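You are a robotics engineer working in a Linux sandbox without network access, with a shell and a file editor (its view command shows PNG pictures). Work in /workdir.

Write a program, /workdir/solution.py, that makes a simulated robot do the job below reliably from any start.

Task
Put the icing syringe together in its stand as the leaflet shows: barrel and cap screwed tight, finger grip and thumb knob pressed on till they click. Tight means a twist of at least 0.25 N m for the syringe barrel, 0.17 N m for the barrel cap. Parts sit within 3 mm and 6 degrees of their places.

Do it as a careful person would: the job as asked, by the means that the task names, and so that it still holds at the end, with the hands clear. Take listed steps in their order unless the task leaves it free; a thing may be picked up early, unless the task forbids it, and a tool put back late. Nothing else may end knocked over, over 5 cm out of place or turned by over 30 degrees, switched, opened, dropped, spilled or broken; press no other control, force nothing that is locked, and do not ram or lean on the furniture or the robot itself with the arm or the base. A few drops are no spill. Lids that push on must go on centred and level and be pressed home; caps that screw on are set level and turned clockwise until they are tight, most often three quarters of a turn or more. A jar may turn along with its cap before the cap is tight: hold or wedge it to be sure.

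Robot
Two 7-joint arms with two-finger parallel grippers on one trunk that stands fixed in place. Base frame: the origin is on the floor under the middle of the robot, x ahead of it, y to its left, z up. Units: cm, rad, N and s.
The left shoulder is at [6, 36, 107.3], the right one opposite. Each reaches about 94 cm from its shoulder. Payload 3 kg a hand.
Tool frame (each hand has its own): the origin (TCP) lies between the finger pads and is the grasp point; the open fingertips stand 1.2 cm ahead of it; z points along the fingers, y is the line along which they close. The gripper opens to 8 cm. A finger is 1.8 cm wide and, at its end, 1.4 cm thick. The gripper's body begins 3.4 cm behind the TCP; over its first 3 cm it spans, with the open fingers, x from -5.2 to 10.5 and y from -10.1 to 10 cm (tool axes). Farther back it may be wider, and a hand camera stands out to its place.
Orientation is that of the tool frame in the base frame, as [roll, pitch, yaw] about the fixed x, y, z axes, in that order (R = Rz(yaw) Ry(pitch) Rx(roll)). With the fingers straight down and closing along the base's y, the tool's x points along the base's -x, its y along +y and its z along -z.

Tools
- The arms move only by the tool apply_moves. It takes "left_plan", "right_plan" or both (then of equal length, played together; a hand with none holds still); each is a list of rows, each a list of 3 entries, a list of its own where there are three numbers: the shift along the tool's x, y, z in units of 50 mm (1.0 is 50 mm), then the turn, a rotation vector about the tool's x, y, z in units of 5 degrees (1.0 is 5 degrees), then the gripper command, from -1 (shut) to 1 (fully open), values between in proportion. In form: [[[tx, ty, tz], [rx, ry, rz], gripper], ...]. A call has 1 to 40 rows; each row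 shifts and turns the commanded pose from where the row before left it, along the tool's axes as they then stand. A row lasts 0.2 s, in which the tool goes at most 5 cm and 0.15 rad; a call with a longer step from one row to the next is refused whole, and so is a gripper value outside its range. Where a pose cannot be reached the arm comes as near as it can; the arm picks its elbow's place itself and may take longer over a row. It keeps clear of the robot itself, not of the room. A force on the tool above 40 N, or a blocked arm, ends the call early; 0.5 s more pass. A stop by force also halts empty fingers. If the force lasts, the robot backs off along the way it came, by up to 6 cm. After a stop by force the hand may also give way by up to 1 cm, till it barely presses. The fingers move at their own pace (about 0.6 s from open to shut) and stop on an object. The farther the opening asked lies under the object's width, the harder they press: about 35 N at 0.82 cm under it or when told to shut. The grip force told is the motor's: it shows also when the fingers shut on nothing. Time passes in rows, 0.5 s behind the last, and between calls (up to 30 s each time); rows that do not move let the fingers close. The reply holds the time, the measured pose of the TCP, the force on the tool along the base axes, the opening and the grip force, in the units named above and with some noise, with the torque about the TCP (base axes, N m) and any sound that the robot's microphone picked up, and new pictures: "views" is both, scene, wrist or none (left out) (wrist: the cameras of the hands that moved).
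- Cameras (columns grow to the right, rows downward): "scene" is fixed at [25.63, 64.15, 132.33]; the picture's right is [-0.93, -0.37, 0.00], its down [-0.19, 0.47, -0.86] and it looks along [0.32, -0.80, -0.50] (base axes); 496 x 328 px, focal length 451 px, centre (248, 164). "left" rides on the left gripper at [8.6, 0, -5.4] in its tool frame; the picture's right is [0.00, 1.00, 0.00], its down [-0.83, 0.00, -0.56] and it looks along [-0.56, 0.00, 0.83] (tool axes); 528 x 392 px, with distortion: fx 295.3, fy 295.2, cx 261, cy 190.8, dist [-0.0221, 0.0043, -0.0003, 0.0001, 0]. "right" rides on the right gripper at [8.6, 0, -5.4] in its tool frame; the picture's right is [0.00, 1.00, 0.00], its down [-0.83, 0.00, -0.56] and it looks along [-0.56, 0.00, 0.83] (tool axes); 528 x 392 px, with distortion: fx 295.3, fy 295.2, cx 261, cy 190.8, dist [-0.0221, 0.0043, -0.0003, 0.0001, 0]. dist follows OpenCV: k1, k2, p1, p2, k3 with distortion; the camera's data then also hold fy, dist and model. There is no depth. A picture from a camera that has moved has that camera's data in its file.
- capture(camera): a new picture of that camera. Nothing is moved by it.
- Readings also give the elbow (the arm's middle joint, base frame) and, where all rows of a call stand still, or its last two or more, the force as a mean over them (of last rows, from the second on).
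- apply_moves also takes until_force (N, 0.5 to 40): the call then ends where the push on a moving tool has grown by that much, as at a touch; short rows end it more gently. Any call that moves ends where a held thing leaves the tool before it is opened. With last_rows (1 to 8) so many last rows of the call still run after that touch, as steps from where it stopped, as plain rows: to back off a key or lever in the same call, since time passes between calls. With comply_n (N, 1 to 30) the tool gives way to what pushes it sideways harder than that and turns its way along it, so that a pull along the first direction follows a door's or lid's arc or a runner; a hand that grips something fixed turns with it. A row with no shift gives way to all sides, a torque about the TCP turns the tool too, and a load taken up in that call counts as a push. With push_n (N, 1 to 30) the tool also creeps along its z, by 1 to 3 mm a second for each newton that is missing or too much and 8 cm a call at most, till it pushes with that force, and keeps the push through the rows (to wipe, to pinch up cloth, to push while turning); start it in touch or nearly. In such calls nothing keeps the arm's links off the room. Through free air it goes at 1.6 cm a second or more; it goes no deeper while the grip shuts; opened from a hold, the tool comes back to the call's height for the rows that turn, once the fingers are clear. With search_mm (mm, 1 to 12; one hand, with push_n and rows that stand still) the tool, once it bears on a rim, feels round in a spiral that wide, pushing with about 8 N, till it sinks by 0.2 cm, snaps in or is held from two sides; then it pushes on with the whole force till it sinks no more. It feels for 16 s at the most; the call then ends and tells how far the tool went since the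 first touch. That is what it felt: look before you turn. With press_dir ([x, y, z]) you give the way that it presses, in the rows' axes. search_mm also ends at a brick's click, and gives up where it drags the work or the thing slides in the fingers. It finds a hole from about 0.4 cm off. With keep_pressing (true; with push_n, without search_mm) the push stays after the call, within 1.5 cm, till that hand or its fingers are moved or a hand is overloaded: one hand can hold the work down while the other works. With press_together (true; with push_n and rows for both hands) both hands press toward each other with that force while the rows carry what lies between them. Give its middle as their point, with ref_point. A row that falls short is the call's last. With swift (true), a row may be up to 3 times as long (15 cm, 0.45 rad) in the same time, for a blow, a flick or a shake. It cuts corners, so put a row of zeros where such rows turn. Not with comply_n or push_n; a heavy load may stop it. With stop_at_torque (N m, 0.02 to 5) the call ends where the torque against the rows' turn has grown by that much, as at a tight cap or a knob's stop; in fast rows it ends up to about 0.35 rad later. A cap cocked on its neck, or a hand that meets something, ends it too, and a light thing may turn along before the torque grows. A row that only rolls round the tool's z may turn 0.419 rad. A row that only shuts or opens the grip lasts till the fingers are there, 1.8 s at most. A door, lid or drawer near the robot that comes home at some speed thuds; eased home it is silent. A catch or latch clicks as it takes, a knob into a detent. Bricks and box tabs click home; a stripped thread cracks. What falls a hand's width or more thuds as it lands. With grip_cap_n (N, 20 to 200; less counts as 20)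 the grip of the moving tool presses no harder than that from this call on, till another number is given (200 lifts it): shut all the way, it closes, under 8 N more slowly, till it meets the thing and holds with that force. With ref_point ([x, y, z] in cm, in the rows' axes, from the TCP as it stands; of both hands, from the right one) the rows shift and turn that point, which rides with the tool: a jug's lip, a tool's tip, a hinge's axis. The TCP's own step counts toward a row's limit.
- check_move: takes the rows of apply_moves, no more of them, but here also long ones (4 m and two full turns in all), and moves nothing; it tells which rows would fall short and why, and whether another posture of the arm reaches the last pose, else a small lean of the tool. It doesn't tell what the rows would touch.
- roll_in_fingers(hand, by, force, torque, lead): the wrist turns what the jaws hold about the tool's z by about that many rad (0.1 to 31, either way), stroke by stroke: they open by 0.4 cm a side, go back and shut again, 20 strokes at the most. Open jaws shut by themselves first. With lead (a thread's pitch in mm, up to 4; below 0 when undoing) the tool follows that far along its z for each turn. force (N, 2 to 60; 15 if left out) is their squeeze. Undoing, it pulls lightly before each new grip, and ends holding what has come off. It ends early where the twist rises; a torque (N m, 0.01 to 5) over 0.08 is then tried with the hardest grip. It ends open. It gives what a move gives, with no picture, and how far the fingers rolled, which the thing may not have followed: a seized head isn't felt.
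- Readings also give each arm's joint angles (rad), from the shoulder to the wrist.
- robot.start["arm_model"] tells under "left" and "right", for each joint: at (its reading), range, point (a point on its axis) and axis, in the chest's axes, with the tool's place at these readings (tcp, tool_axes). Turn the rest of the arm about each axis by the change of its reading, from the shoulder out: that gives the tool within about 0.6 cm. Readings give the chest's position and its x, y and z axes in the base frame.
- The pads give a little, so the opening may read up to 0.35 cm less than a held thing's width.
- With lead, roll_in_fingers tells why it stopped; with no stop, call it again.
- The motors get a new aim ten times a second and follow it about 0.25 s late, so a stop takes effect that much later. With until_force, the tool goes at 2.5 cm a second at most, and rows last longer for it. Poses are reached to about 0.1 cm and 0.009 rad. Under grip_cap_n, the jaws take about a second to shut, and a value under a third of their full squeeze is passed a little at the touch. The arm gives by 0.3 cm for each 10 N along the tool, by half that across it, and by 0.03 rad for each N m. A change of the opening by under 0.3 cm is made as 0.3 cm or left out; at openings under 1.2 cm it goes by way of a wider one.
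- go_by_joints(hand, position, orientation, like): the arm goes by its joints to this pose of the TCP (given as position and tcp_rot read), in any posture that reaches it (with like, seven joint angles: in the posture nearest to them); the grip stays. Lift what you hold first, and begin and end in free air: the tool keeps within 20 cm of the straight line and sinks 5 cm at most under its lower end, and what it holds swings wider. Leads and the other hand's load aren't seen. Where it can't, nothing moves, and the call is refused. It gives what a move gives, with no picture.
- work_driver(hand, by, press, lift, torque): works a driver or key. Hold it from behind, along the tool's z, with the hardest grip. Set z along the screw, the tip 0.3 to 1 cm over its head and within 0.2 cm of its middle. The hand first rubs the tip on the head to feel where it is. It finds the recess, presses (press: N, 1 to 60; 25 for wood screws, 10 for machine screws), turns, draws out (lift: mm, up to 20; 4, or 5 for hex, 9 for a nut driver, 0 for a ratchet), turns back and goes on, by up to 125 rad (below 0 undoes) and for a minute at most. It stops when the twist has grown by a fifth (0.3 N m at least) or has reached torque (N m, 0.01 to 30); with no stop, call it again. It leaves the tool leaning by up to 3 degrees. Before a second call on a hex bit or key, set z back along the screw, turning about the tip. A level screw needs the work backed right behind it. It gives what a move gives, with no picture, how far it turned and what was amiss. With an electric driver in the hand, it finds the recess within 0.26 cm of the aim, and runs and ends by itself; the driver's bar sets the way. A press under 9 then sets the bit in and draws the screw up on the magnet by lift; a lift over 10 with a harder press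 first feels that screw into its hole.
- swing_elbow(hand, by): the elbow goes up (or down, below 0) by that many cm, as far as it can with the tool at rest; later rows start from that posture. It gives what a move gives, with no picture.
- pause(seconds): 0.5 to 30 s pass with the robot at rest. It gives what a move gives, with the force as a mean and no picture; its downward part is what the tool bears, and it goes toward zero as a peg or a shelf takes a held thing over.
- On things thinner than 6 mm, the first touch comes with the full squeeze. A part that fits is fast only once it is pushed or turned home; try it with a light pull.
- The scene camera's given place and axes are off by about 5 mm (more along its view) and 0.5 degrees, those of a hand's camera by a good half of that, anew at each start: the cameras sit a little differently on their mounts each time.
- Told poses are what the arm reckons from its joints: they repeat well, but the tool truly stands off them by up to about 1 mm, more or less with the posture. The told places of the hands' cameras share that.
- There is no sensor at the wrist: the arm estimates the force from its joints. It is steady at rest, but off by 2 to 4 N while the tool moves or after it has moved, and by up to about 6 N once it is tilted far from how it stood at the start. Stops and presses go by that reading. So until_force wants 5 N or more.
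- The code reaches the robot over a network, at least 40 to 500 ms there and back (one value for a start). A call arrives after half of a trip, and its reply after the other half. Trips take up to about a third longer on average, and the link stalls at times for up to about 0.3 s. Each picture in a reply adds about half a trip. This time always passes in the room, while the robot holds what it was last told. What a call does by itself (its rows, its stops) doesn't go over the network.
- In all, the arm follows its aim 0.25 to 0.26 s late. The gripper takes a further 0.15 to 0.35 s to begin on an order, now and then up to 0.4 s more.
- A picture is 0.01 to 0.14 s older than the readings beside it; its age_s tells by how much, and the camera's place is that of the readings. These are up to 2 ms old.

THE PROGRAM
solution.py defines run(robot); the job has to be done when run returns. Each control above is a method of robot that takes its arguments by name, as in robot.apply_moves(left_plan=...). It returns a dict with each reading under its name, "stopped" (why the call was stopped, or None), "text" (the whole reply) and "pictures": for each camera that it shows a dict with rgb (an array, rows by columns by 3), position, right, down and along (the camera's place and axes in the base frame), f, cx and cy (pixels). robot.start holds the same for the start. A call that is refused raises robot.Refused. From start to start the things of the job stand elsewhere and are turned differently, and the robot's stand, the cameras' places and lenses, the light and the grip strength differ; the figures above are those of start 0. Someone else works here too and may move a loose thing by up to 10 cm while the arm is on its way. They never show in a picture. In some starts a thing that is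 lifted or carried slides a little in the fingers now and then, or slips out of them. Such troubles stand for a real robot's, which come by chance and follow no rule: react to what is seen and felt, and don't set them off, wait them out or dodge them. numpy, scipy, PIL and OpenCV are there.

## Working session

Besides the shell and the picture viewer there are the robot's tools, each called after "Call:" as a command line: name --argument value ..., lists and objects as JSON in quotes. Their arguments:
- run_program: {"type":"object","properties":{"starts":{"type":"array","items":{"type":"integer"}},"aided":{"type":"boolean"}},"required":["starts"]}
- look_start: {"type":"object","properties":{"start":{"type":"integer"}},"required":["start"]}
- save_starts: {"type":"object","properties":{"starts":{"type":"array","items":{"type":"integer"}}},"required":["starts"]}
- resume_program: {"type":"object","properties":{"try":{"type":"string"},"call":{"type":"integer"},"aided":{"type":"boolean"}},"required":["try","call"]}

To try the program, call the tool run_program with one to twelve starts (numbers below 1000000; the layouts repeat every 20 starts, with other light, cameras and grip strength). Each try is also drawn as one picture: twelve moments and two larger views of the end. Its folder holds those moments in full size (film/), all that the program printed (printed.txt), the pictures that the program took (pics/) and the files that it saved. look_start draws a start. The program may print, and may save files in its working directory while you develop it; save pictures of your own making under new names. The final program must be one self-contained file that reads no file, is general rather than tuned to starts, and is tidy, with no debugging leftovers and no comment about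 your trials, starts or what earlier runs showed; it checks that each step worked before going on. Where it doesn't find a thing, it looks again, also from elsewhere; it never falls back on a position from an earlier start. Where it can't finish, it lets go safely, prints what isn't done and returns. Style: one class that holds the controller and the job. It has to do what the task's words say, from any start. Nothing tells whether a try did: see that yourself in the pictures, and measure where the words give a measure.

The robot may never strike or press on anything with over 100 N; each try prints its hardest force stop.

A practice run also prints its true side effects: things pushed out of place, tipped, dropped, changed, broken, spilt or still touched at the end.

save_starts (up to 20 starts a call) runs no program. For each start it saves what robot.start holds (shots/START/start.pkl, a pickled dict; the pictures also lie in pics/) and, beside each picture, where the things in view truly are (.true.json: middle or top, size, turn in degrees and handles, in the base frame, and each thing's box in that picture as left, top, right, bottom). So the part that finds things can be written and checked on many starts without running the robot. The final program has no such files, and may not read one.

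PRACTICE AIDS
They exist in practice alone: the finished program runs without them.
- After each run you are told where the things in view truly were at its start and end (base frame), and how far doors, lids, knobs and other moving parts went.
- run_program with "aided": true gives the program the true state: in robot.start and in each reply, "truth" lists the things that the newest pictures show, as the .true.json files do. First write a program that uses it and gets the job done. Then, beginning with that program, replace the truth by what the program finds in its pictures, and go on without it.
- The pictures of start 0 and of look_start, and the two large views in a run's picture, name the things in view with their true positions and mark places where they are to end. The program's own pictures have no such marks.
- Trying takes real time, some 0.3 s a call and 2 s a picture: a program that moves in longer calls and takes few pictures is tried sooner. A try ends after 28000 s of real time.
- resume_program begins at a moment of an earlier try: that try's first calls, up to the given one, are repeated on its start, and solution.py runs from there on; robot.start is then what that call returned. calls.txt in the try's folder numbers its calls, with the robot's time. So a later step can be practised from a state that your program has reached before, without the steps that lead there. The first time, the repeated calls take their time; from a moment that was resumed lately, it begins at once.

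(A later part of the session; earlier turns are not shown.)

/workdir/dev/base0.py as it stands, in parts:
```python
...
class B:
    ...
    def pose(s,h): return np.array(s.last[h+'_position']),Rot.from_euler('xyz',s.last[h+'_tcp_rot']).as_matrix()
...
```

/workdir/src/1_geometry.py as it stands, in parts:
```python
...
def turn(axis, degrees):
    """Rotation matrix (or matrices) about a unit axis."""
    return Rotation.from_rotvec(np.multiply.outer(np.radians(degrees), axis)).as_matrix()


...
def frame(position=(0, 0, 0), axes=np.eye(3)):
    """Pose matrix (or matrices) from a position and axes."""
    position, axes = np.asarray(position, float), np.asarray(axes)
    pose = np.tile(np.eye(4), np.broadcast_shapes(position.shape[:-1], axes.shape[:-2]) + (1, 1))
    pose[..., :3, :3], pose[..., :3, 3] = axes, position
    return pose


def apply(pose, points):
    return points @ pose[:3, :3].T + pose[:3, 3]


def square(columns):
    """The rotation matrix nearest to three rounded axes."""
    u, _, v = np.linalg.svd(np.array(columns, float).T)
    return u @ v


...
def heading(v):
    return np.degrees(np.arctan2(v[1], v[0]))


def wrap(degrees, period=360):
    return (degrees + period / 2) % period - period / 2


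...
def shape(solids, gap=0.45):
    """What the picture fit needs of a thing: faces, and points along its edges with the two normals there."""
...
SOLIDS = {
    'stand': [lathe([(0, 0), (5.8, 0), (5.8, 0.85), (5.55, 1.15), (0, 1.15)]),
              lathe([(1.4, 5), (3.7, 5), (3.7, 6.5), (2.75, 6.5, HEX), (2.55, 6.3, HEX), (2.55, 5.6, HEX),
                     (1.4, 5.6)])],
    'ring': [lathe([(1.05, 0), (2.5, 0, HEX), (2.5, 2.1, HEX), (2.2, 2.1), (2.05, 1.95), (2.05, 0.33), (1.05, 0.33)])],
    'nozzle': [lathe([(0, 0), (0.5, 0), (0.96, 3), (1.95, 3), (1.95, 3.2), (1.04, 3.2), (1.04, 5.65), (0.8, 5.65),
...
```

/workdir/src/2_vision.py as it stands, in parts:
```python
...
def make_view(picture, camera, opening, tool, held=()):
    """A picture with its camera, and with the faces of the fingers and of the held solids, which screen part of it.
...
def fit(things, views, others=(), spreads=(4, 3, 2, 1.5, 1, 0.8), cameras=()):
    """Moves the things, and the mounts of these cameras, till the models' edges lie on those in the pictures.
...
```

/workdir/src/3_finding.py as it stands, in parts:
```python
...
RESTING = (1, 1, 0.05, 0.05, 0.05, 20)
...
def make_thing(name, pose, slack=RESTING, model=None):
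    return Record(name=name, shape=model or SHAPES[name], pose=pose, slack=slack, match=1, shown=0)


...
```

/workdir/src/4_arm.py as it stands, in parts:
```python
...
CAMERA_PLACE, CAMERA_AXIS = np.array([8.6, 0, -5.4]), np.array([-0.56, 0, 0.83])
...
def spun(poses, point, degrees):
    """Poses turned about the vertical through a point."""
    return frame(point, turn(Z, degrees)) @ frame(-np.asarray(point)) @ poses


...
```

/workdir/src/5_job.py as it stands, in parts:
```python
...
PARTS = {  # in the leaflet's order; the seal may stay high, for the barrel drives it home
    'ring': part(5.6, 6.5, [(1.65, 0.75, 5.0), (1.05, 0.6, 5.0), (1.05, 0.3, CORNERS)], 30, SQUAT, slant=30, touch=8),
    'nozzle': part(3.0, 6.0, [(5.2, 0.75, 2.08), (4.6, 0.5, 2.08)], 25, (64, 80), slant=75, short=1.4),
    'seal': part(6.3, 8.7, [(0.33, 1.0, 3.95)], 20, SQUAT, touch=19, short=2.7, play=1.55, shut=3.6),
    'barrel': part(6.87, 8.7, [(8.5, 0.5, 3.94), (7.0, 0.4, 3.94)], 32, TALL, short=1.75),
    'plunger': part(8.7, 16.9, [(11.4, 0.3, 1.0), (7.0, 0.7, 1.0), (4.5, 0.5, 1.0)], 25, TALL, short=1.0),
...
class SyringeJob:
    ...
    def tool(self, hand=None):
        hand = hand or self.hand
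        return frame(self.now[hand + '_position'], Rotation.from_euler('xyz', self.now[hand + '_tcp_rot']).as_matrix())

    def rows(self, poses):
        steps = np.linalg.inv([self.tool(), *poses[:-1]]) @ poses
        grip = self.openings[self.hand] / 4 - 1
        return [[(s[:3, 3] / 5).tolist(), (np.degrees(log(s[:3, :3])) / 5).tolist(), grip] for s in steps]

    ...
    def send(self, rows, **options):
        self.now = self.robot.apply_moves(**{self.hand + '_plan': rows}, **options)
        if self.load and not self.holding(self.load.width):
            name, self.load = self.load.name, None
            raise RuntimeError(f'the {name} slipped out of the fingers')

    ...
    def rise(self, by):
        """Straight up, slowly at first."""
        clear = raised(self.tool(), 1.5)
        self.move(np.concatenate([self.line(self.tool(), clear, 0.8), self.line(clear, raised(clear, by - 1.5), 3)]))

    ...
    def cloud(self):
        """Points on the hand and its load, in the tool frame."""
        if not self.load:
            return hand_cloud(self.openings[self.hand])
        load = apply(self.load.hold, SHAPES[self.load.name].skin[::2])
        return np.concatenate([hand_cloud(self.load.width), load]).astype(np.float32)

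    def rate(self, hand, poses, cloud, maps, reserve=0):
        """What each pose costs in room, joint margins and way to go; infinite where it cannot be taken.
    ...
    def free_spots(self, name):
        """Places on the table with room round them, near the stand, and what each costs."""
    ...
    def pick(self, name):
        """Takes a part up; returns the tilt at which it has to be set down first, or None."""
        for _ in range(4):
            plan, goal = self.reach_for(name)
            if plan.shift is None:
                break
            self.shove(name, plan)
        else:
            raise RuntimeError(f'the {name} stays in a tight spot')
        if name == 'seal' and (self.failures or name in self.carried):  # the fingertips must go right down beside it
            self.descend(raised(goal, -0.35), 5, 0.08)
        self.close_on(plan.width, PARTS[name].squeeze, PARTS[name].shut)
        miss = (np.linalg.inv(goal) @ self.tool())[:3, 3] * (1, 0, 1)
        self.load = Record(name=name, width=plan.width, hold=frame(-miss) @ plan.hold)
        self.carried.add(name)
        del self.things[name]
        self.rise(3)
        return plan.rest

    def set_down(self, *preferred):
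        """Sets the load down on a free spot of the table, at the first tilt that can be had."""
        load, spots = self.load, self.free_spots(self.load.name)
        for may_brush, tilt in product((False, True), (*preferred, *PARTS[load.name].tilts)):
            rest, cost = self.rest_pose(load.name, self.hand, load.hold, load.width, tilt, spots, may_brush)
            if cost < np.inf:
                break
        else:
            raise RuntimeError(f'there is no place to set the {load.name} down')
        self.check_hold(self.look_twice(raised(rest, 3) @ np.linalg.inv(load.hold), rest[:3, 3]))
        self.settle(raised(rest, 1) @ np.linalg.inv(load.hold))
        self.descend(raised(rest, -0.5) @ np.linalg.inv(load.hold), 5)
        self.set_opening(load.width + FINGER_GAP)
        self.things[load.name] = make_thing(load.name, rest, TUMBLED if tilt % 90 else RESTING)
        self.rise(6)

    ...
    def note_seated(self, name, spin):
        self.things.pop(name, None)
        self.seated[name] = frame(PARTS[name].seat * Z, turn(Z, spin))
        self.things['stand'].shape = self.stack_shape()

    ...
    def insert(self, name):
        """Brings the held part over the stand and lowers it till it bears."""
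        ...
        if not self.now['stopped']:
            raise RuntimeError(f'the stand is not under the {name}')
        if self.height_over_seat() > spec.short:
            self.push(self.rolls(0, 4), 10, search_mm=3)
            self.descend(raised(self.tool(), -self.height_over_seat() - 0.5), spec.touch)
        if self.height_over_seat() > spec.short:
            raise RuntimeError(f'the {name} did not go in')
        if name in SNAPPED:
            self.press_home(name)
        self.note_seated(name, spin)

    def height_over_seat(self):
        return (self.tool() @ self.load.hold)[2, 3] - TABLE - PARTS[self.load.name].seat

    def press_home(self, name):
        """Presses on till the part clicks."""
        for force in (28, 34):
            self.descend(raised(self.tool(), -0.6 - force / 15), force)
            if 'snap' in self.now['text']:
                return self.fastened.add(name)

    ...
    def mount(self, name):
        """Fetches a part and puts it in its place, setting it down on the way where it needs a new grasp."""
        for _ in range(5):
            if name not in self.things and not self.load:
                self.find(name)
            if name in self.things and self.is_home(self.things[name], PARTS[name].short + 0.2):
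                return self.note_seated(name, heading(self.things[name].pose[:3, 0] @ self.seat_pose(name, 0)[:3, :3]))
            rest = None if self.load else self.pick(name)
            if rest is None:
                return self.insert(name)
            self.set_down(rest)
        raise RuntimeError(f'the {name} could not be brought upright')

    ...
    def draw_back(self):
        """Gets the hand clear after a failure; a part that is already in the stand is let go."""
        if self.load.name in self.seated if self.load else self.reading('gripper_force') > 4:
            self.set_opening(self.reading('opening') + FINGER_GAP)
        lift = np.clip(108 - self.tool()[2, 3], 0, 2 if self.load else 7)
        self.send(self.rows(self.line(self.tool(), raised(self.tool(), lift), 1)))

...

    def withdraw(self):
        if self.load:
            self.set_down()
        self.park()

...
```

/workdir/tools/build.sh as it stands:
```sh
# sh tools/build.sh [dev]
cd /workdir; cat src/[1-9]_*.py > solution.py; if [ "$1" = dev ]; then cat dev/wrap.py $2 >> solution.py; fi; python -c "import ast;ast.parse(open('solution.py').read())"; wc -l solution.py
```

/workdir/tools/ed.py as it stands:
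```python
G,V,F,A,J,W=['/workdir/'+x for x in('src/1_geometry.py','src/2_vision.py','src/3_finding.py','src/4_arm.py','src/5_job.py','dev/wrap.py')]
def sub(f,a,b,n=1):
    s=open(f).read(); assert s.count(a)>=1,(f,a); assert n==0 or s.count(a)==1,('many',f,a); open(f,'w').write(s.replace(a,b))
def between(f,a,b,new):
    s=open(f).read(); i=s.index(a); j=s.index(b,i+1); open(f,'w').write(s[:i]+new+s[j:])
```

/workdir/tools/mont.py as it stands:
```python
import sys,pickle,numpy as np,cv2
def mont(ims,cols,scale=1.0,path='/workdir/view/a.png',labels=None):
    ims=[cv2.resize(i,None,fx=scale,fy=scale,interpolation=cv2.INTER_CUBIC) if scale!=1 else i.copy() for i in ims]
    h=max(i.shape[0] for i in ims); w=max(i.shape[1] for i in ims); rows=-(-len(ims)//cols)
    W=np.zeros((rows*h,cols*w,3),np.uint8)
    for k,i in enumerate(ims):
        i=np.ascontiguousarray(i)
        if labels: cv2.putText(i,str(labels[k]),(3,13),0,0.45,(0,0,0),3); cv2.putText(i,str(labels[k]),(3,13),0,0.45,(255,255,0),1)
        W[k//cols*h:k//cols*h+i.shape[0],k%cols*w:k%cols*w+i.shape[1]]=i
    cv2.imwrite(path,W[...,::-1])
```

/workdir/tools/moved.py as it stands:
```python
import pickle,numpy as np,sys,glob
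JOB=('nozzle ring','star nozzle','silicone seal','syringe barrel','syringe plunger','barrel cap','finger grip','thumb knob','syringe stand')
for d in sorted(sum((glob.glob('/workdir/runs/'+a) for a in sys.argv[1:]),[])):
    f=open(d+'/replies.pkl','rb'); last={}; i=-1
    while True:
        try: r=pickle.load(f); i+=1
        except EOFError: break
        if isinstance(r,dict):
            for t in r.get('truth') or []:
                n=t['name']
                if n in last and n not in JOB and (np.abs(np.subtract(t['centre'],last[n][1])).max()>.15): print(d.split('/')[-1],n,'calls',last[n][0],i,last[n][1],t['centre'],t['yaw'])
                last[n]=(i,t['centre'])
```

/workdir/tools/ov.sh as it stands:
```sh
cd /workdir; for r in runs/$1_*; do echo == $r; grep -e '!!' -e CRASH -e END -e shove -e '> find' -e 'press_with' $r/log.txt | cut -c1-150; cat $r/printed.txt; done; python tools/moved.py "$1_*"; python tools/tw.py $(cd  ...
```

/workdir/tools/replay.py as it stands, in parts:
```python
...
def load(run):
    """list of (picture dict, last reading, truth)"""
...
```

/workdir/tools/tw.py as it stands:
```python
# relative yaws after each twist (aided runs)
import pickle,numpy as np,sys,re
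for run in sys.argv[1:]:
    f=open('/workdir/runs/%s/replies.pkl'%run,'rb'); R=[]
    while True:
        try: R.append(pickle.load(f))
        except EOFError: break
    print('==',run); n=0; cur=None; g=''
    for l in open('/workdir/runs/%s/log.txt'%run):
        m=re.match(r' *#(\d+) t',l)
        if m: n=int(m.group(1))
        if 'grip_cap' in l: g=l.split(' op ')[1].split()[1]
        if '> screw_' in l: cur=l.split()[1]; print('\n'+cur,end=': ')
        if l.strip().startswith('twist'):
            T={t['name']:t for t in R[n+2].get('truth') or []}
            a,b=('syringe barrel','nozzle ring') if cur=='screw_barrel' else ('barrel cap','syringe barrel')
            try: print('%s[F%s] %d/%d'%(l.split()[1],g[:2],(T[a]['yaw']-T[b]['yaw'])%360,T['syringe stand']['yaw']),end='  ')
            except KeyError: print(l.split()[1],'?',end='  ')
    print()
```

```bash
cd /workdir; cat > tools/yaw.py <<'E'
# stand's yaw (mod 60) in the pictures of an unaided run: python tools/yaw.py run x y yaw0
import sys,glob,json
exec(''.join(open(f).read() for f in sorted(glob.glob('/workdir/src/[1-9]_*.py'))))
from PIL import Image
run,x,y,y0=sys.argv[1],*map(float,sys.argv[2:5])
CAM=frame(CAMERA_PLACE,square([[0,1,0],[-.83,0,-.56],[-.56,0,.83]]))
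files=sorted(f for f in glob.glob('/workdir/runs/%s/pics/*.json'%run) if 'scene' not in f and '/000_' not in f)
model=shape(SOLIDS['stand']+[apply(frame(5.6*Z),s) for s in SOLIDS['ring']])
for f in files[14:]:
    p=json.load(open(f)); p['rgb']=np.array(Image.open(f[:-4]+'png').convert('RGB'))
    told=frame(p['position'],square([p['right'],p['down'],p['along']])); tool=told@np.linalg.inv(CAM)
    if np.linalg.norm(tool[:2,3]-(x,y))>3: continue
    v=make_view(p,Record(mount=np.eye(4),wood=None),4.,tool); best=None
    for d in range(-40,20,10):
        t=make_thing('stand',frame((x,y,74),turn(Z,y0+d)),RESTING,model); fit([t],[v],(),(7,4.5,3,2,1.5,1,.8))
        if best is None or t.match>best.match: best=t
    print(f.split('/')[-1],'z %.0f'%tool[2,3],np.round(best.pose[:2,3],1),'turn %.0f m %.2f'%(wrap(heading(best.pose[:3,0])-y0,60),best.match))
E
python tools/yaw.py 035_start213 37.1 3.0 -82; grep -c capture runs/035_start213/calls.txt; grep capture runs/035_start213/calls.txt | awk '{printf "%s:%d ", $1,$2}'; ls runs/035_start213/pics/*.png | xargs -n1 basename | tr '\n' ' '
```

```text
075_right.json z 86 [37.2  3.1] turn -0 m 0.23
079_right.json z 85 [37.4  3. ] turn -0 m 0.43
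087_right.json z 88 [37.3  3.3] turn -1 m 0.66
091_right.json z 88 [37.4  3. ] turn -0 m 0.68
108_right.json z 90 [37.3  3.4] turn -0 m 0.64
112_right.json z 90 [37.4  3. ] turn -0 m 0.66
120_right.json z 89 [37.2  3.3] turn -2 m 0.46
123_right.json z 89 [37.4  3. ] turn -0 m 0.63
138_right.json z 86 [37.2  3.1] turn -1 m 0.30
141_right.json z 87 [37.4  3. ] turn -0 m 0.61
149_right.json z 89 [37.2  3.2] turn -2 m 0.43
153_right.json z 89 [37.4  3. ] turn -0 m 0.64
173_right.json z 94 [37.1  3. ] turn 20 m 0.00
177_right.json z 94 [37.1  3. ] turn 20 m 0.00
180_right.json z 107 [37.3  3.2] turn 2 m 0.21
184_right.json z 107 [37.   3.4] turn -2 m 0.22
187_right.json z 107 [36.9  2.9] turn 3 m 0.25
194_right.json z 86 [37.3  2.7] turn -13 m 0.24
243_left.json z 89 [36.8  3.1] turn 15 m 0.25
304_left.json z 97 [36.6  3.1] turn -1 m 0.60
307_left.json z 94 [36.6  3.4] turn -7 m 0.45
374_left.json z 100 [36.7  2.9] turn -5 m 0.35
377_left.json z 97 [36.7  2.9] turn -11 m 0.58
393_right.json z 105 [36.7  3.2] turn -13 m 0.59
396_right.json z 105 [37.  3.] turn -11 m 0.60
403_right.json z 102 [36.9  2.7] turn -11 m 0.64
406_right.json z 102 [37.  3.] turn -10 m 0.65
422_left.json z 102 [36.7  2.9] turn -10 m 0.58
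425_left.json z 102 [36.9  3.1] turn -11 m 0.62
463_left.json z 102 [36.7  2.8] turn -12 m 0.55
466_left.json z 102 [36.6  2.9] turn -13 m 0.37
492_left.json z 102 [36.8  2.8] turn -25 m 0.56
495_left.json z 102 [36.6  3. ] turn -24 m 0.48
512_right.json z 100 [37.1  2.9] turn -25 m 0.61
515_right.json z 100 [37.   3.1] turn -26 m 0.55
527_right.json z 102 [37.   2.7] turn -23 m 0.62
530_right.json z 102 [37.   3.1] turn -23 m 0.57
544_right.json z 100 [37.1  3. ] turn -23 m 0.59
547_right.json z 100 [36.8  3.2] turn -22 m 0.55
556_right.json z 103 [37.1  3. ] turn -23 m 0.60
559_right.json z 103 [36.8  3.2] turn -23 m 0.56
94
5:7 8:9 11:12 14:15 19:23 22:25 25:28 28:30 31:41 34:45 37:49 42:58 45:63 48:68 53:95 56:99 63:110 66:114 73:124 76:128 79:133 82:136 91:149 94:153 101:164 104:168 107:172 110:176 117:186 120:190 127:202 130:205 133:209 136:214 143:226 148:238 151:241 154:248 157:252 160:258 163:267 166:270 175:284 178:286 181:288 184:290 189:299 192:302 195:304 198:306 202:327 205:333 208:337 211:352 214:356 224:387 230:399 233:403 236:411 239:414 246:431 249:435 256:448 259:452 267:463 270:467 333:576 336:579 341:588 344:592 351:602 354:606 361:619 364:622 369:634 372:637 379:648 382:652 418:723 421:726 446:765 449:769 454:781 457:785 465:798 468:801 479:838 482:841 485:845 488:849 496:860 499:864 507:877 510:880 000_left.png 000_right.png 000_scene.png 006_left.png 009_left.png 013_left.png 016_left.png 022_right.png 026_right.png 029_right.png 032_right.png 036_right.png 040_right.png 043_right.png 049_left.png 053_left.png 056_left.png 063_right.png 066_right.png 075_right.png 079_right.png 087_right.png 091_right.png 094_right.png 098_right.png 108_right.png 112_right.png 120_right.png 123_right.png 127_right.png 130_right.png 138_right.png 141_right.png 149_right.png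 153_right.png 156_right.png 160_right.png 168_right.png 173_right.png 177_right.png 180_right.png 184_right.png 187_right.png 191_right.png 194_right.png 204_right.png 207_right.png 210_right.png 213_right.png 219_left.png 222_left.png 225_left.png 228_left.png 233_left.png 236_left.png 239_left.png 243_left.png 246_left.png 258_right.png 264_left.png 267_left.png 271_left.png 274_left.png 282_left.png 285_left.png 292_left.png 295_left.png 304_left.png 307_left.png 374_left.png 377_left.png 382_right.png 385_right.png 393_right.png 396_right.png 403_right.png 406_right.png 412_left.png 415_left.png 422_left.png 425_left.png 463_left.png 466_left.png 492_left.png 495_left.png 501_right.png 504_right.png 512_right.png 515_right.png 527_right.png 530_right.png 533_right.png 536_right.png 544_right.png 547_right.png 556_right.png 559_right.png 
```

```bash
cd /workdir; cp -r src old/src_035; python - <<'E'
exec(open('/workdir/tools/ed.py').read())
sub(J,'''"""Takes a part up; returns the tilt at which it has to be set down first, or None."""''','''"""Takes a part up. The load's rest is the tilt at which it has to be set down for a new grasp, or None."""''')
sub(J,"hold=frame(-miss) @ plan.hold)","hold=frame(-miss) @ plan.hold, rest=plan.rest)")
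sub(J,"""        self.rise(3)
        return plan.rest
""","""        self.rise(3)
""")
sub(J,'''    def set_down(self, *preferred):
        """Sets the load down on a free spot of the table, at the first tilt that can be had."""
        load, spots = self.load, self.free_spots(self.load.name)
        for may_brush, tilt in product((False, True), (*preferred, *PARTS[load.name].tilts)):
''','''    def set_down(self):
        """Sets the load down on a free spot of the table, at the planned tilt or else the first that can be had."""
        load, spots = self.load, self.free_spots(self.load.name)
        tilts = sorted(PARTS[load.name].tilts, key=lambda tilt: tilt != load.rest)
        for may_brush, tilt in product((False, True), tilts):
''')
sub(J,"""            rest = None if self.load else self.pick(name)
            if rest is None:
                return self.insert(name)
            self.set_down(rest)
""","""            if not self.load:
                self.pick(name)
            if self.load.rest is None:
                return self.insert(name)
            self.set_down()
""")
sub(J,"""            self.press_home(name)
        self.note_seated(name, spin)

    def height_over_seat""","""            self.press_home(name)
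        self.note_seated(name, spin)
        if name == 'ring' and not self.failures:
            self.offset_stand()

    def offset_stand(self):
        \"\"\"Tightening will drag the stand clockwise, so the ring first turns it a little the other way.\"\"\"
        stand = self.things['stand']
        self.send(self.rows(spun(self.tool(), stand.pose[:3, 3], [4, 8, 12])))
        stand.pose = spun(stand.pose, stand.pose[:3, 3], 10)

    def height_over_seat""")
sub(J,"""    def withdraw(self):
        if self.load:""","""    def withdraw(self):
        self.draw_back()
        if self.load:""")
E
grep -n 'set_down\|\.pick(' src/5_job.py dev/*.py tools/*.py | cut -c1-160; cat dev/drop.py; awk 'length>120' src/*.py; sh tools/build.sh dev
```

```text
src/5_job.py:302:            self.set_down()
src/5_job.py:632:    def set_down(self):
src/5_job.py:681:                self.set_down()
src/5_job.py:748:                self.pick(name)
src/5_job.py:751:            self.set_down()
src/5_job.py:924:            self.set_down()
dev/wrap.py:38:        loud=name in('survey','mount','pick','insert','set_down','screw_barrel','screw_cap','tighten_cap','find','draw_back','press_with_tips','c
dev/x3.py:5:    b.pick(h,'nozzle ring',74+2.4,-53+30,5,30)
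dev/x3.py:10:    b.pick(h,'star nozzle',74+5.65+0.3,80,2.1,25,95)
dev/x3.py:15:    b.pick(h,'silicone seal',78.2+1.2,0,4,20)
dev/x3.py:27:    b.pick(h,'syringe barrel',83,60,4,40,100); R=down(90)
dev/x5.py:5:    b.pick(h,'nozzle ring',74+2.4,-156+30+120,5,30)
dev/x5.py:9:    b.pick(h,'star nozzle',74+5.65+0.3,-61,2.1,25,95)
dev/x5.py:14:    b.pick(h,'silicone seal',78.2+1.2,0,4,20)
dev/x5.py:26:    b.pick(h,'syringe barrel',83,0,4,40,100); R=down(180)
dev/x6.py:10:    b.pick(h,'finger grip',75.7,-5,3,200,100); R=down(-19)
dev/x6.py:16:    b.pick(h,'thumb knob',75.5,0,3,200,100); R=down(-19)

# ---- practice only: lets parts go on purpose in one of their first moves
import os as _os,re as _re
_seed=int(_re.search(r'start(\d+)',_os.getcwd())[1]); _rng=np.random.default_rng(_seed)
_todo={n:int(_rng.choice(4,p=(.35,.3,.2,.15))) for n in PARTS if _rng.random()<0.7}; _move=SyringeJob.move
def _m(job,poses):
    n=job.load and job.load.name
    if n not in _todo or n in job.seated: return _move(job,poses)
    if _todo[n]: _todo[n]-=1; return _move(job,poses)
    del _todo[n]; k=int(_rng.integers(0,max(1,min(len(poses),20)-1))); rows=job.rows(poses[:k+3]); rows+=job.rolls(0,2)
    for r in rows[k:]: r[2]=(job.load.width+.7)/4-1
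    _p('DROP',n,k,len(poses),_r(job.tool()[:3,3]),_r(poses[k,:3,3])); job.send(rows); raise RuntimeError('dropped')
SyringeJob.move=_m
1801 solution.py
```

Call:
run_program --starts '[78,71,73,80]' --aided true

```text
start 78: the program ran to its end; ended at 634 s after 432 calls; force stops 0; side effects: none; picture: runs/037_start78/film.png
truly, at the start (base frame, cm): syringe stand middle [58.9, -7.9, 77.2], turned 79.0 degrees; nozzle ring middle [49.7, 18.5, 75.1], turned 173.0 degrees; star nozzle middle [59.4, -19.3, 76.8], turned 140.0 degrees; silicone seal middle [60.7, 11.7, 78.4], turned -81.0 degrees; syringe plunger middle [52.5, 11.1, 80.7], turned -50.0 degrees; syringe barrel middle [61.1, -26.4, 76.0], turned 4.0 degrees; barrel cap middle [46.3, -12.9, 75.4], turned -162.0 degrees; finger grip middle [45.3, 4.4, 75.3], turned -81.0 degrees; thumb knob middle [50.7, -22.1, 74.9], turned 107.0 degrees; nozzle holder middle [61.2, 8.2, 76.2], turned -81.0 degrees; syringe leaflet middle [75.8, -8.4, 88.3], turned -90.0 degrees; roller cage middle [54.5, 33.4, 74.9], turned -72.0 degrees; turntable leaflet middle [76.9, 47.5, 88.3], turned -90.0 degrees
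truly, at the end (base frame, cm): syringe stand middle [58.9, -7.5, 77.2], turned 71.0 degrees; nozzle ring middle [58.9, -7.6, 80.7], turned -169.0 degrees; star nozzle middle [58.8, -7.6, 79.8], turned 133.0 degrees; silicone seal middle [58.9, -7.7, 80.6], turned -107.0 degrees; syringe plunger middle [58.9, -7.6, 89.4], turned -60.0 degrees; syringe barrel middle [58.9, -7.6, 85.9], turned 85.0 degrees; barrel cap middle [58.9, -7.6, 91.1], turned 11.0 degrees; finger grip middle [58.9, -7.6, 92.7], turned -108.0 degrees; thumb knob middle [58.9, -7.6, 96.1], turned 112.0 degrees; centre knob middle [45.5, 65.5, 74.7], turned -90.0 degrees; bronze bush middle [47.0, 42.5, 74.9], turned -90.0 degrees; turntable foot middle [56.5, 55.0, 77.1], turned -90.0 degrees; small platter middle [55.0, 76.5, 74.9], turned -90.0 degrees

start 71: the program ran to its end; ended at 721 s after 443 calls; force stops 0; side effects: none; picture: runs/037_start71/film.png
truly, at the start (base frame, cm): syringe stand middle [61.2, 2.0, 77.2], turned -98.0 degrees; nozzle ring middle [48.7, -2.4, 75.1], turned 63.0 degrees; star nozzle middle [50.3, 26.7, 76.8], turned 46.0 degrees; silicone seal middle [59.5, 26.9, 78.4], turned -93.0 degrees; syringe plunger middle [62.8, -16.9, 80.7], turned 92.0 degrees; syringe barrel middle [46.2, -19.1, 76.0], turned -2.0 degrees; barrel cap middle [49.5, -11.3, 75.4], turned -7.0 degrees; finger grip middle [46.8, 7.8, 75.3], turned -107.0 degrees; thumb knob middle [56.5, -22.2, 74.9], turned 98.0 degrees; nozzle holder middle [59.3, 23.3, 76.2], turned -93.0 degrees; syringe leaflet middle [77.0, 0.9, 88.3], turned -91.0 degrees; roller cage middle [54.5, 43.4, 74.9], turned -72.0 degrees
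truly, at the end (base frame, cm): syringe stand middle [61.5, 2.0, 77.2], turned -106.0 degrees; nozzle ring middle [61.5, 2.0, 80.7], turned 72.0 degrees; star nozzle middle [61.5, 2.0, 79.8], turned -119.0 degrees; silicone seal middle [61.4, 2.0, 80.6], turned 92.0 degrees; syringe plunger middle [61.4, 1.9, 89.4], turned 80.0 degrees; syringe barrel middle [61.5, 2.0, 85.9], turned 92.0 degrees; barrel cap middle [61.5, 2.0, 91.1], turned -103.0 degrees; finger grip middle [61.5, 2.0, 92.7], turned -107.0 degrees; thumb knob middle [61.4, 1.9, 96.1], turned 92.0 degrees; bronze bush middle [47.0, 52.5, 74.9], turned -90.0 degrees; centre knob middle [45.5, 75.5, 74.7], turned -90.0 degrees; turntable foot middle [56.5, 65.0, 77.1], turned -90.0 degrees; roller cage middle [54.5, 43.4, 74.9], turned -72.0 degrees

start 73: the program ran to its end; ended at 857 s after 504 calls; force stops 1, the hardest at 43 N; side effects: none; picture: runs/037_start73/film.png
truly, at the start (base frame, cm): syringe stand middle [37.2, 3.1, 77.2], turned -82.0 degrees; nozzle ring middle [52.6, -8.4, 75.1], turned -32.0 degrees; star nozzle middle [49.6, 22.8, 76.8], turned 10.0 degrees; silicone seal middle [52.4, 13.9, 78.4], turned -91.0 degrees; syringe plunger middle [51.3, -29.4, 80.7], turned -149.0 degrees; syringe barrel middle [39.5, -13.5, 76.0], turned -67.0 degrees; barrel cap middle [37.7, -26.2, 75.4], turned 170.0 degrees; finger grip middle [41.7, 21.5, 75.3], turned 124.0 degrees; thumb knob middle [48.5, -21.2, 74.9], turned -57.0 degrees; syringe leaflet middle [66.7, -3.2, 88.3], turned -91.0 degrees; nozzle holder middle [52.4, 10.3, 76.2], turned -91.0 degrees; roller cage middle [44.5, 38.4, 74.9], turned -72.0 degrees; turntable leaflet middle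 [66.8, 52.5, 88.3], turned -90.0 degrees
truly, at the end (base frame, cm): syringe stand middle [37.2, 3.2, 77.2], turned -79.0 degrees; nozzle ring middle [37.2, 3.2, 80.7], turned -19.0 degrees; star nozzle middle [37.2, 3.2, 79.8], turned 81.0 degrees; silicone seal middle [37.2, 3.2, 80.6], turned -57.0 degrees; syringe plunger middle [37.1, 3.1, 89.4], turned -150.0 degrees; syringe barrel middle [37.2, 3.2, 85.9], turned -64.0 degrees; barrel cap middle [37.2, 3.2, 91.1], turned -6.0 degrees; finger grip middle [37.2, 3.2, 92.7], turned 111.0 degrees; thumb knob middle [37.1, 3.1, 96.1], turned -55.0 degrees; bronze bush middle [37.0, 47.5, 74.9], turned -90.0 degrees; centre knob middle [35.5, 70.5, 74.7], turned -90.0 degrees; turntable foot middle [46.5, 60.0, 77.1], turned -90.0 degrees; turntable leaflet middle [66.8, 52.5, 88.3], turned -90.0 degrees; roller cage middle [44.5, 38.4, 74.9], turned -72.0 degrees; small platter middle [45.0, 81.5, 74.9], turned -90.0 degrees

start 80: the program ran to its end; ended at 701 s after 427 calls; force stops 0; side effects: none; picture: runs/037_start80/film.png
truly, at the start (base frame, cm): syringe stand middle [62.7, -2.8, 77.2], turned -88.0 degrees; nozzle ring middle [55.6, 10.5, 75.1], turned 36.0 degrees; star nozzle middle [48.7, 2.9, 76.8], turned 87.0 degrees; silicone seal middle [65.5, 20.8, 78.4], turned -79.0 degrees; syringe plunger middle [78.5, -25.6, 80.7], turned -179.0 degrees; syringe barrel middle [63.9, -19.5, 76.0], turned 81.0 degrees; barrel cap middle [52.6, -18.3, 75.4], turned 94.0 degrees; finger grip middle [49.9, -8.6, 75.3], turned -160.0 degrees; thumb knob middle [52.9, -25.0, 74.9], turned -157.0 degrees; nozzle holder middle [66.2, 17.3, 76.2], turned -79.0 degrees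; syringe leaflet middle [81.6, 1.4, 88.3], turned -91.0 degrees; roller cage middle [59.5, 38.4, 74.9], turned -72.0 degrees
truly, at the end (base frame, cm): syringe stand middle [62.7, -3.0, 77.2], turned -94.0 degrees; nozzle ring middle [62.7, -3.0, 80.7], turned 25.0 degrees; star nozzle middle [62.7, -2.9, 79.8], turned 61.0 degrees; silicone seal middle [62.6, -3.0, 80.6], turned -130.0 degrees; syringe plunger middle [62.6, -3.0, 89.4], turned 174.0 degrees; syringe barrel middle [62.7, -3.0, 85.9], turned -95.0 degrees; barrel cap middle [62.7, -3.0, 91.1], turned -36.0 degrees; finger grip middle [62.7, -3.0, 92.7], turned -95.0 degrees; thumb knob middle [62.6, -3.0, 96.1], turned -155.0 degrees; centre knob middle [50.5, 70.5, 74.7], turned -90.0 degrees; bronze bush middle [52.0, 47.5, 74.9], turned -90.0 degrees
```

```bash
cd /workdir; sh tools/ov.sh 037; for r in runs/037_*; do echo $r; grep -B4 -A4 -m1 '> confirm ring' $r/log.txt | cut -c1-170; done
```

```text
== runs/037_start71
> press_with_tips seal t206 cpu41 #128 left
END t721 cpu58 pics 74
== runs/037_start73
  !! send RuntimeError('the seal slipped out of the fingers')
 > find seal t212 cpu40 #120 left
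> press_with_tips seal t234 cpu43 #135 left
!! assemble RuntimeError('the seal sits too high')
> press_with_tips seal t276 cpu46 #163 left
  !! cheapest RuntimeError('there is no room for the hand')
  !! send RuntimeError('the barrel slipped out of the fingers')
 > find barrel t342 cpu49 #200 left
END t856 cpu66 pics 85
== runs/037_start78
END t634 cpu55 pics 70
== runs/037_start80
  !! cheapest RuntimeError('there is no room for the hand')
END t700 cpu55 pics 69
== 037_start71
screw_barrel: 0.09 52/-88  0.01 160/-88  -0.02 268/-88  0.07 80/-88  0.05 58/-88  0.16 35/-88  0.56 25/-94  0.62 24/-99  
screw_cap: -0.02 162/-99  0.01 269/-99  0.0 17/-99  0.14 165/-99  0.16 165/-99  0.51 165/-101  0.55 165/-106  
== 037_start73
screw_barrel: 0.08 340/-72  0.09 73/-72  0.01 166/-72  -0.02 29/-72  0.13 7/-72  0.0 345/-72  0.22 323/-72  0.42 321/-73  0.6 318/-79  
screw_cap: 0.02 54/-79  0.02 146/-79  0.0 238/-79  0.19 58/-79  0.47 58/-79  0.32 58/-79  
== 037_start78
screw_barrel: 0.08 274/88  0.12 19/88  0.0 123/88  0.02 297/88  0.17 275/88  0.13 263/88  0.52 259/86  0.19 259/86  0.66 259/81  
screw_cap: 0.07 257/81  -0.08 6/81  0.02 113/81  0.07 286/81  0.17 286/81  0.68 286/77  0.54 287/71  
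== 037_start80
screw_barrel: -0.01 219/-79  0.03 326/-79  -0.02 75/-79  0.1 282/-79  0.16 261/-79  0.34 245/-79  0.22 245/-79  0.51 242/-83  
screw_cap: -0.01 61/-83  0.04 168/-83  0.04 273/-83  0.21 58/-83  0.33 59/-83  0.51 59/-90  0.51 59/-94  
runs/037_start71
  track True stand at [61.16, 2.03, 77.23] tilt 0.1 yaw 82.3 m 0.56 sh 0.74 | true [61.2, 2.0, 77.2] t0 y-98 (0.1s)
  #66 t120 {'until_force': 8} [61.17, 1.99, 82.05] F [0.3, 0.0, -0.5] op 4.96 32.8 stopped in row 7 (left hand): touch 
  height_over_seat 0.03 
  height_over_seat 0.03 
> confirm ring t124 cpu37 #69 left
 #72 picture 19
 #75 picture 20
 track True stand at [61.1, 2.03, 77.82] tilt 0.1 yaw 93.0 m 0.60 sh 1.00 | true [61.1, 2.0, 77.2] t0 y-88 (0.1s)
 is_home True [-0.0, -0.0, -0.03] ring at [61.1, 2.03, 80.62] tilt 0.2 yaw 93.6 m 0.64 sh 0.91 | true [61.1, 2.0, 80.7] t0 y94
runs/037_start73
  track True stand at [37.21, 3.08, 77.29] tilt 0.1 yaw 98.0 m 0.54 sh 0.74 | true [37.2, 3.1, 77.2] t0 y-82 (0.1s)
  #70 t133 {'until_force': 8} [37.18, 3.15, 82.0] F [0.7, 3.3, 0.9] op 4.96 25.3 stopped in row 6 (right hand): touch 
  height_over_seat 0.03 
  height_over_seat 0.03 
> confirm ring t138 cpu38 #73 right
 #76 picture 19
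 #79 picture 20
 track True stand at [37.16, 2.91, 77.9] tilt 0.1 yaw 109.3 m 0.60 sh 1.00 | true [37.2, 3.0, 77.2] t0 y-72 (0.1s)
 is_home True [-0.01, -0.02, 0.05] ring at [37.15, 2.88, 80.7] tilt 0.5 yaw 109.9 m 0.67 sh 0.91 | true [37.2, 3.0, 80.7] t0 y-11
runs/037_start78
  track True stand at [58.84, -7.86, 77.25] tilt 0.1 yaw 79.0 m 0.61 sh 0.74 | true [58.9, -7.9, 77.2] t0 y79 (0.1s)
  #66 t109 {'until_force': 8} [58.87, -7.84, 82.03] F [-0.9, 0.2, 2.6] op 4.94 33.4 stopped in row 7 (left hand): touch 
  height_over_seat -0.0 
  height_over_seat -0.0 
> confirm ring t113 cpu36 #69 left
 #72 picture 19
 #75 picture 20
 track True stand at [58.83, -7.9, 77.83] tilt 0.1 yaw 89.5 m 0.65 sh 1.00 | true [58.9, -7.9, 77.2] t0 y88 (0.1s)
 is_home True [-0.0, 0.0, -0.02] ring at [58.83, -7.89, 80.63] tilt 0.5 yaw 90.0 m 0.69 sh 0.91 | true [58.9, -7.9, 80.7] t0 y-150
runs/037_start80
  track True stand at [62.71, -2.71, 77.22] tilt 0.1 yaw 92.2 m 0.60 sh 0.74 | true [62.7, -2.8, 77.2] t0 y-88 (0.1s)
  #67 t125 {'until_force': 8} [62.71, -2.78, 81.96] F [0.4, -0.3, 2.3] op 4.96 26.9 stopped in row 7 (left hand): touch 
  height_over_seat -0.07 
  height_over_seat -0.07 
> confirm ring t129 cpu39 #70 left
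 #73 picture 19
 #76 picture 20
 track True stand at [62.66, -2.73, 77.77] tilt 0.1 yaw 103.0 m 0.63 sh 1.00 | true [62.7, -2.8, 77.2] t0 y-79 (0.1s)
 is_home True [-0.01, -0.0, -0.09] ring at [62.66, -2.73, 80.56] tilt 0.2 yaw 103.5 m 0.67 sh 0.90 | true [62.7, -2.8, 80.7] t0 y43
```

```bash
cd /workdir; grep -n -i -e 'force' runs/037_start73/log.txt | grep -v "until_force': [0-9]*} .*\(touch\|  \)$" | cut -c1-260
```

```text
43:  #70 t133 {'until_force': 8} [37.18, 3.15, 82.0] F [0.7, 3.3, 0.9] op 4.96 25.3 stopped in row 6 (right hand): touch 
66:  #99 t180 {'until_force': 6} [37.12, 2.98, 82.99] F [0.9, 0.6, 1.8] op 2.12 22.8 stopped in row 12 (left hand): touch 
105: #147 t252 {'until_force': 8} [37.2, 2.88, 84.73] F [0.2, -0.6, 1.6] op 2.29 0.1 stopped in row 4 (left hand): touch 
106: #148 t254 {'until_force': 28} [37.16, 2.72, 84.47] F [-0.1, -3.0, 2.3] op 2.31 1.5 stopped in row 10 (left hand): touch 
107: #149 t258 {'until_force': 34} [37.27, 2.7, 84.45] F [0.7, -1.5, 6.1] op 2.31 0.3 stopped in row 13 (left hand): touch 
126: #174 t293 {'until_force': 8} [37.2, 2.91, 84.84] F [-0.4, 0.0, 0.9] op 2.29 0.0 stopped in row 4 (left hand): touch 
127: #175 t296 {'until_force': 28} [37.21, 2.91, 84.42] F [0.2, 0.0, 2.1] op 2.29 0.0 stopped in row 10 (left hand): touch 
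128: #176 t301 {'until_force': 34} [37.13, 2.86, 83.36] F [1.1, -0.6, 0.4] op 2.29 0.3 stopped in row 20 (left hand): the force on the tool passed its limit at 43 N (the readings are from after the stop); th 
172:  #229 t392 {'until_force': 5} [47.69, -7.78, 82.68] F [-1.8, -0.2, 0.6] op 3.91 28.2 stopped in row 4 (left hand): touch 
186:  #254 t433 {'until_force': 6} [37.16, 2.93, 91.17] F [-2.0, 2.7, 2.7] op 3.99 28.8 stopped in row 5 (right hand): touch 
245:  #353 t600 {'until_force': 6} [37.2, 3.15, 94.34] F [-0.8, 3.4, 2.2] op 0.99 23.4 stopped in row 24 (right hand): touch 
269:  #381 t647 {'until_force': 6} [37.16, 3.19, 93.79] F [0.4, -0.1, 1.6] op 1.87 41.6 stopped in row 17 (left hand): touch 
320:  #464 t794 {'until_force': 6} [37.19, 3.14, 93.3] F [-1.2, 3.2, 2.8] op 2.83 40.6 stopped in row 15 (right hand): touch 
323:  #465 t798 {'until_force': 28} [37.24, 3.22, 93.16] F [-2.0, 3.0, 4.3] op 2.81 40.4 stopped in row 11 (right hand): touch ['heard: snap']
344:  #492 t837 {'until_force': 6} [37.1, 3.21, 96.79] F [0.1, 4.1, 0.8] op 2.67 42.4 stopped in row 6 (right hand): touch 
347:  #493 t840 {'until_force': 28} [37.14, 3.26, 96.65] F [1.4, 5.4, 1.1] op 2.67 42.0 stopped in row 10 (right hand): touch ['heard: snap']
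```

```bash
cd /workdir; for s in 73 80; do grep -n -B9 -A14 -m1 '!! cheapest' runs/037_start$s/log.txt | cut -c1-170; echo ....; done; grep -l '!! cheapest' runs/0[23]*/log.txt; cat tools/replay.py
```

```text
137- > pick barrel t310 cpu47 #183 left
138-  plan left kind 0 slant 60 op 5.1 cost 1.2 rest 0 (1.0s)
139-  #186 picture 44
140-  #189 picture 45
141-  track True barrel at [39.62, -13.52, 75.87] tilt 90.0 yaw -156.6 m 0.50 sh 1.00 | true [39.5, -13.5, 76.0] t90 y-67 (0.1s)
142-  #191 t324 {'until_force': 7} [41.14, -16.9, 76.36] F [1.0, -1.1, 0.3] op 5.08 0.1  
143-  #192 t326 {'grip_cap_n': 32} [41.13, -16.91, 76.38] F [1.0, -1.1, 0.2] op 3.95 29.2  
144- > set_down t328 cpu48 #193 left
145-  #196 picture 46
146:  !! cheapest RuntimeError('there is no room for the hand')
147-> draw_back t332 cpu49 #196 left
148-> mount barrel t334 cpu49 #197 left
149- > set_down t334 cpu49 #197 left
150-  #199 t339 {} [44.83, -9.29, 88.67] F [0.1, -0.7, 0.2] op 1.85 0.0 stopped in row 19 (left hand): the held thing left the tool; the commanded pose is now the measure
151-  !! send RuntimeError('the barrel slipped out of the fingers')
152-> draw_back t339 cpu49 #199 left
153-> mount barrel t342 cpu49 #200 left
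154- > find barrel t342 cpu49 #200 left
155-  #203 picture 47
156-  #206 picture 48
157-  #209 picture 49
158-  search True barrel at [54.15, -7.47, 76.07] tilt 90.0 yaw 167.0 m 0.63 sh 1.00 | true [54.0, -7.5, 76.0] t90 y-13 (1.5s)
159- is_home False [16.97, -10.43, -9.8] barrel at [54.15, -7.47, 76.07] tilt 90.0 yaw 167.0 m 0.63 sh 1.00 | true [54.0, -7.5, 76.0] t90 y-13
160- > pick barrel t356 cpu50 #209 left
....
100- > pick barrel t215 cpu43 #131 left
101-  plan left kind 1 slant 60 op 5.1 cost 2.4 rest 0 (0.6s)
102-  #134 picture 33
103-  #138 picture 34
104-  track True barrel at [64.07, -19.5, 75.87] tilt 90.0 yaw 170.7 m 0.55 sh 1.00 | true [63.9, -19.5, 76.0] t90 y81 (0.1s)
105-  #141 t238 {'until_force': 7} [64.49, -17.25, 76.3] F [-0.2, 1.5, 1.1] op 5.17 0.1  
106-  #142 t240 {'grip_cap_n': 32} [64.49, -17.25, 76.31] F [0.1, 1.5, 1.2] op 3.94 30.4  
107- > set_down t241 cpu44 #143 left
108-  #146 picture 35
109:  !! cheapest RuntimeError('there is no room for the hand')
110-> draw_back t247 cpu44 #146 left
111-> mount barrel t249 cpu44 #147 left
112- > set_down t249 cpu44 #147 left
113-  #150 picture 36
114-  #153 picture 37
115-  hold change [0.0, 0.0, 0.0] [-0.0, -0.0, -0.0] m0 0.64 max 0.64 barrel at [53.95, 16.14, 82.01] tilt 0.3 yaw 9.6 m 1.00 sh 0.00 | true [54.0, 16.2, 82.0] t1 y101
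116-  #155 t262 {'until_force': 5} [53.92, 16.36, 81.32] F [1.9, 0.4, 2.6] op 3.94 30.5 stopped in row 4 (left hand): touch 
117- is_home False [-8.7, 18.7, -6.87] barrel at [54.0, 16.0, 79.0] tilt 0.0 yaw 10.0 m 1.00 sh 0.00 | true [54.1, 16.1, 79.0] t0 y102
118- > pick barrel t265 cpu45 #157 left
119-  plan left kind 0 slant 0 op 5.1 cost 0.3 rest None (0.3s)
120-  #160 picture 38
121-  #163 picture 39
122-  track True barrel at [54.01, 16.15, 78.88] tilt 0.0 yaw 10.0 m 0.54 sh 1.00 | true [54.1, 16.1, 79.0] t0 y102 (0.1s)
123-  #165 t278 {'until_force': 7} [54.0, 16.14, 82.96] F [-1.0, 0.3, 1.7] op 5.13 0.2  
....
runs/021_start6/log.txt
runs/031_start47/log.txt
runs/032_start55/log.txt
runs/036_start78/log.txt
runs/037_start73/log.txt
runs/037_start80/log.txt
import sys,pickle,glob,re; sys.path[:0]=['/workdir/tools']
exec(''.join(open(f).read() for f in sorted(glob.glob('/workdir/src/[1-9]_*.py'))))
from mont import mont
def load(run):
    """list of (picture dict, last reading, truth)"""
    d=glob.glob('/workdir/runs/'+run)[0]; f=open(d+'/replies.pkl','rb'); out=[None]; files=sorted(glob.glob(d+'/pics/*.png')); files=[x for x in files if not x.split('/')[-1].startswith('000')]
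    rd=None; first=True
    while True:
        try: r=pickle.load(f)
        except EOFError: break
        if isinstance(r,str): continue
        if 'left_position' in r: rd=r
        if r.get('pictures') and not first:
            for c,p in r['pictures'].items():
                p['rgb']=cv2.imread(files[len(out)-1])[...,::-1].copy(); out.append(Record(pic=p,cam=c,rd=rd,truth={t['name']:t for t in r.get('truth') or []}))
        first=False
    cams={h:Record(mount=np.eye(4),wood=None) for h in SIDE}
    for l in open(d+'/log.txt'):
        m=re.match(r'(left|right) (\[.*?\]) (\[.*?\])',l)
        if m: cams[m[1]].mount=frame(eval(m[2]),exp(np.radians(eval(m[3]))))
    V=[None]
    for s in out[1:]:
        h=s.cam; v=make_view(s.pic,cams[h],s.rd[h+'_opening'],frame(s.rd[h+'_position'],Rotation.from_euler('xyz',s.rd[h+'_tcp_rot']).as_matrix())); v.truth=s.truth; v.hand=h; V.append(v)
    for h,c in cams.items(): c.wood=wood_chroma([v for v in V[1:9] if v.hand==h] or V[1:3])
    return V
def draw(v,things,crop=None,scale=2):
    im=cv2.resize(v.rgb,None,fx=scale,fy=scale,interpolation=cv2.INTER_CUBIC)
    for t in things:
        i,_=outline(t,v,())
        for p in project(v,apply(t.pose,t.shape.at[i])): cv2.circle(im,tuple(((p+.5)*scale-.5).round().astype(int)),1,(0,255,0),-1)
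    return im if crop is None else im[crop[1]*scale:crop[3]*scale,crop[0]*scale:crop[2]*scale]
```

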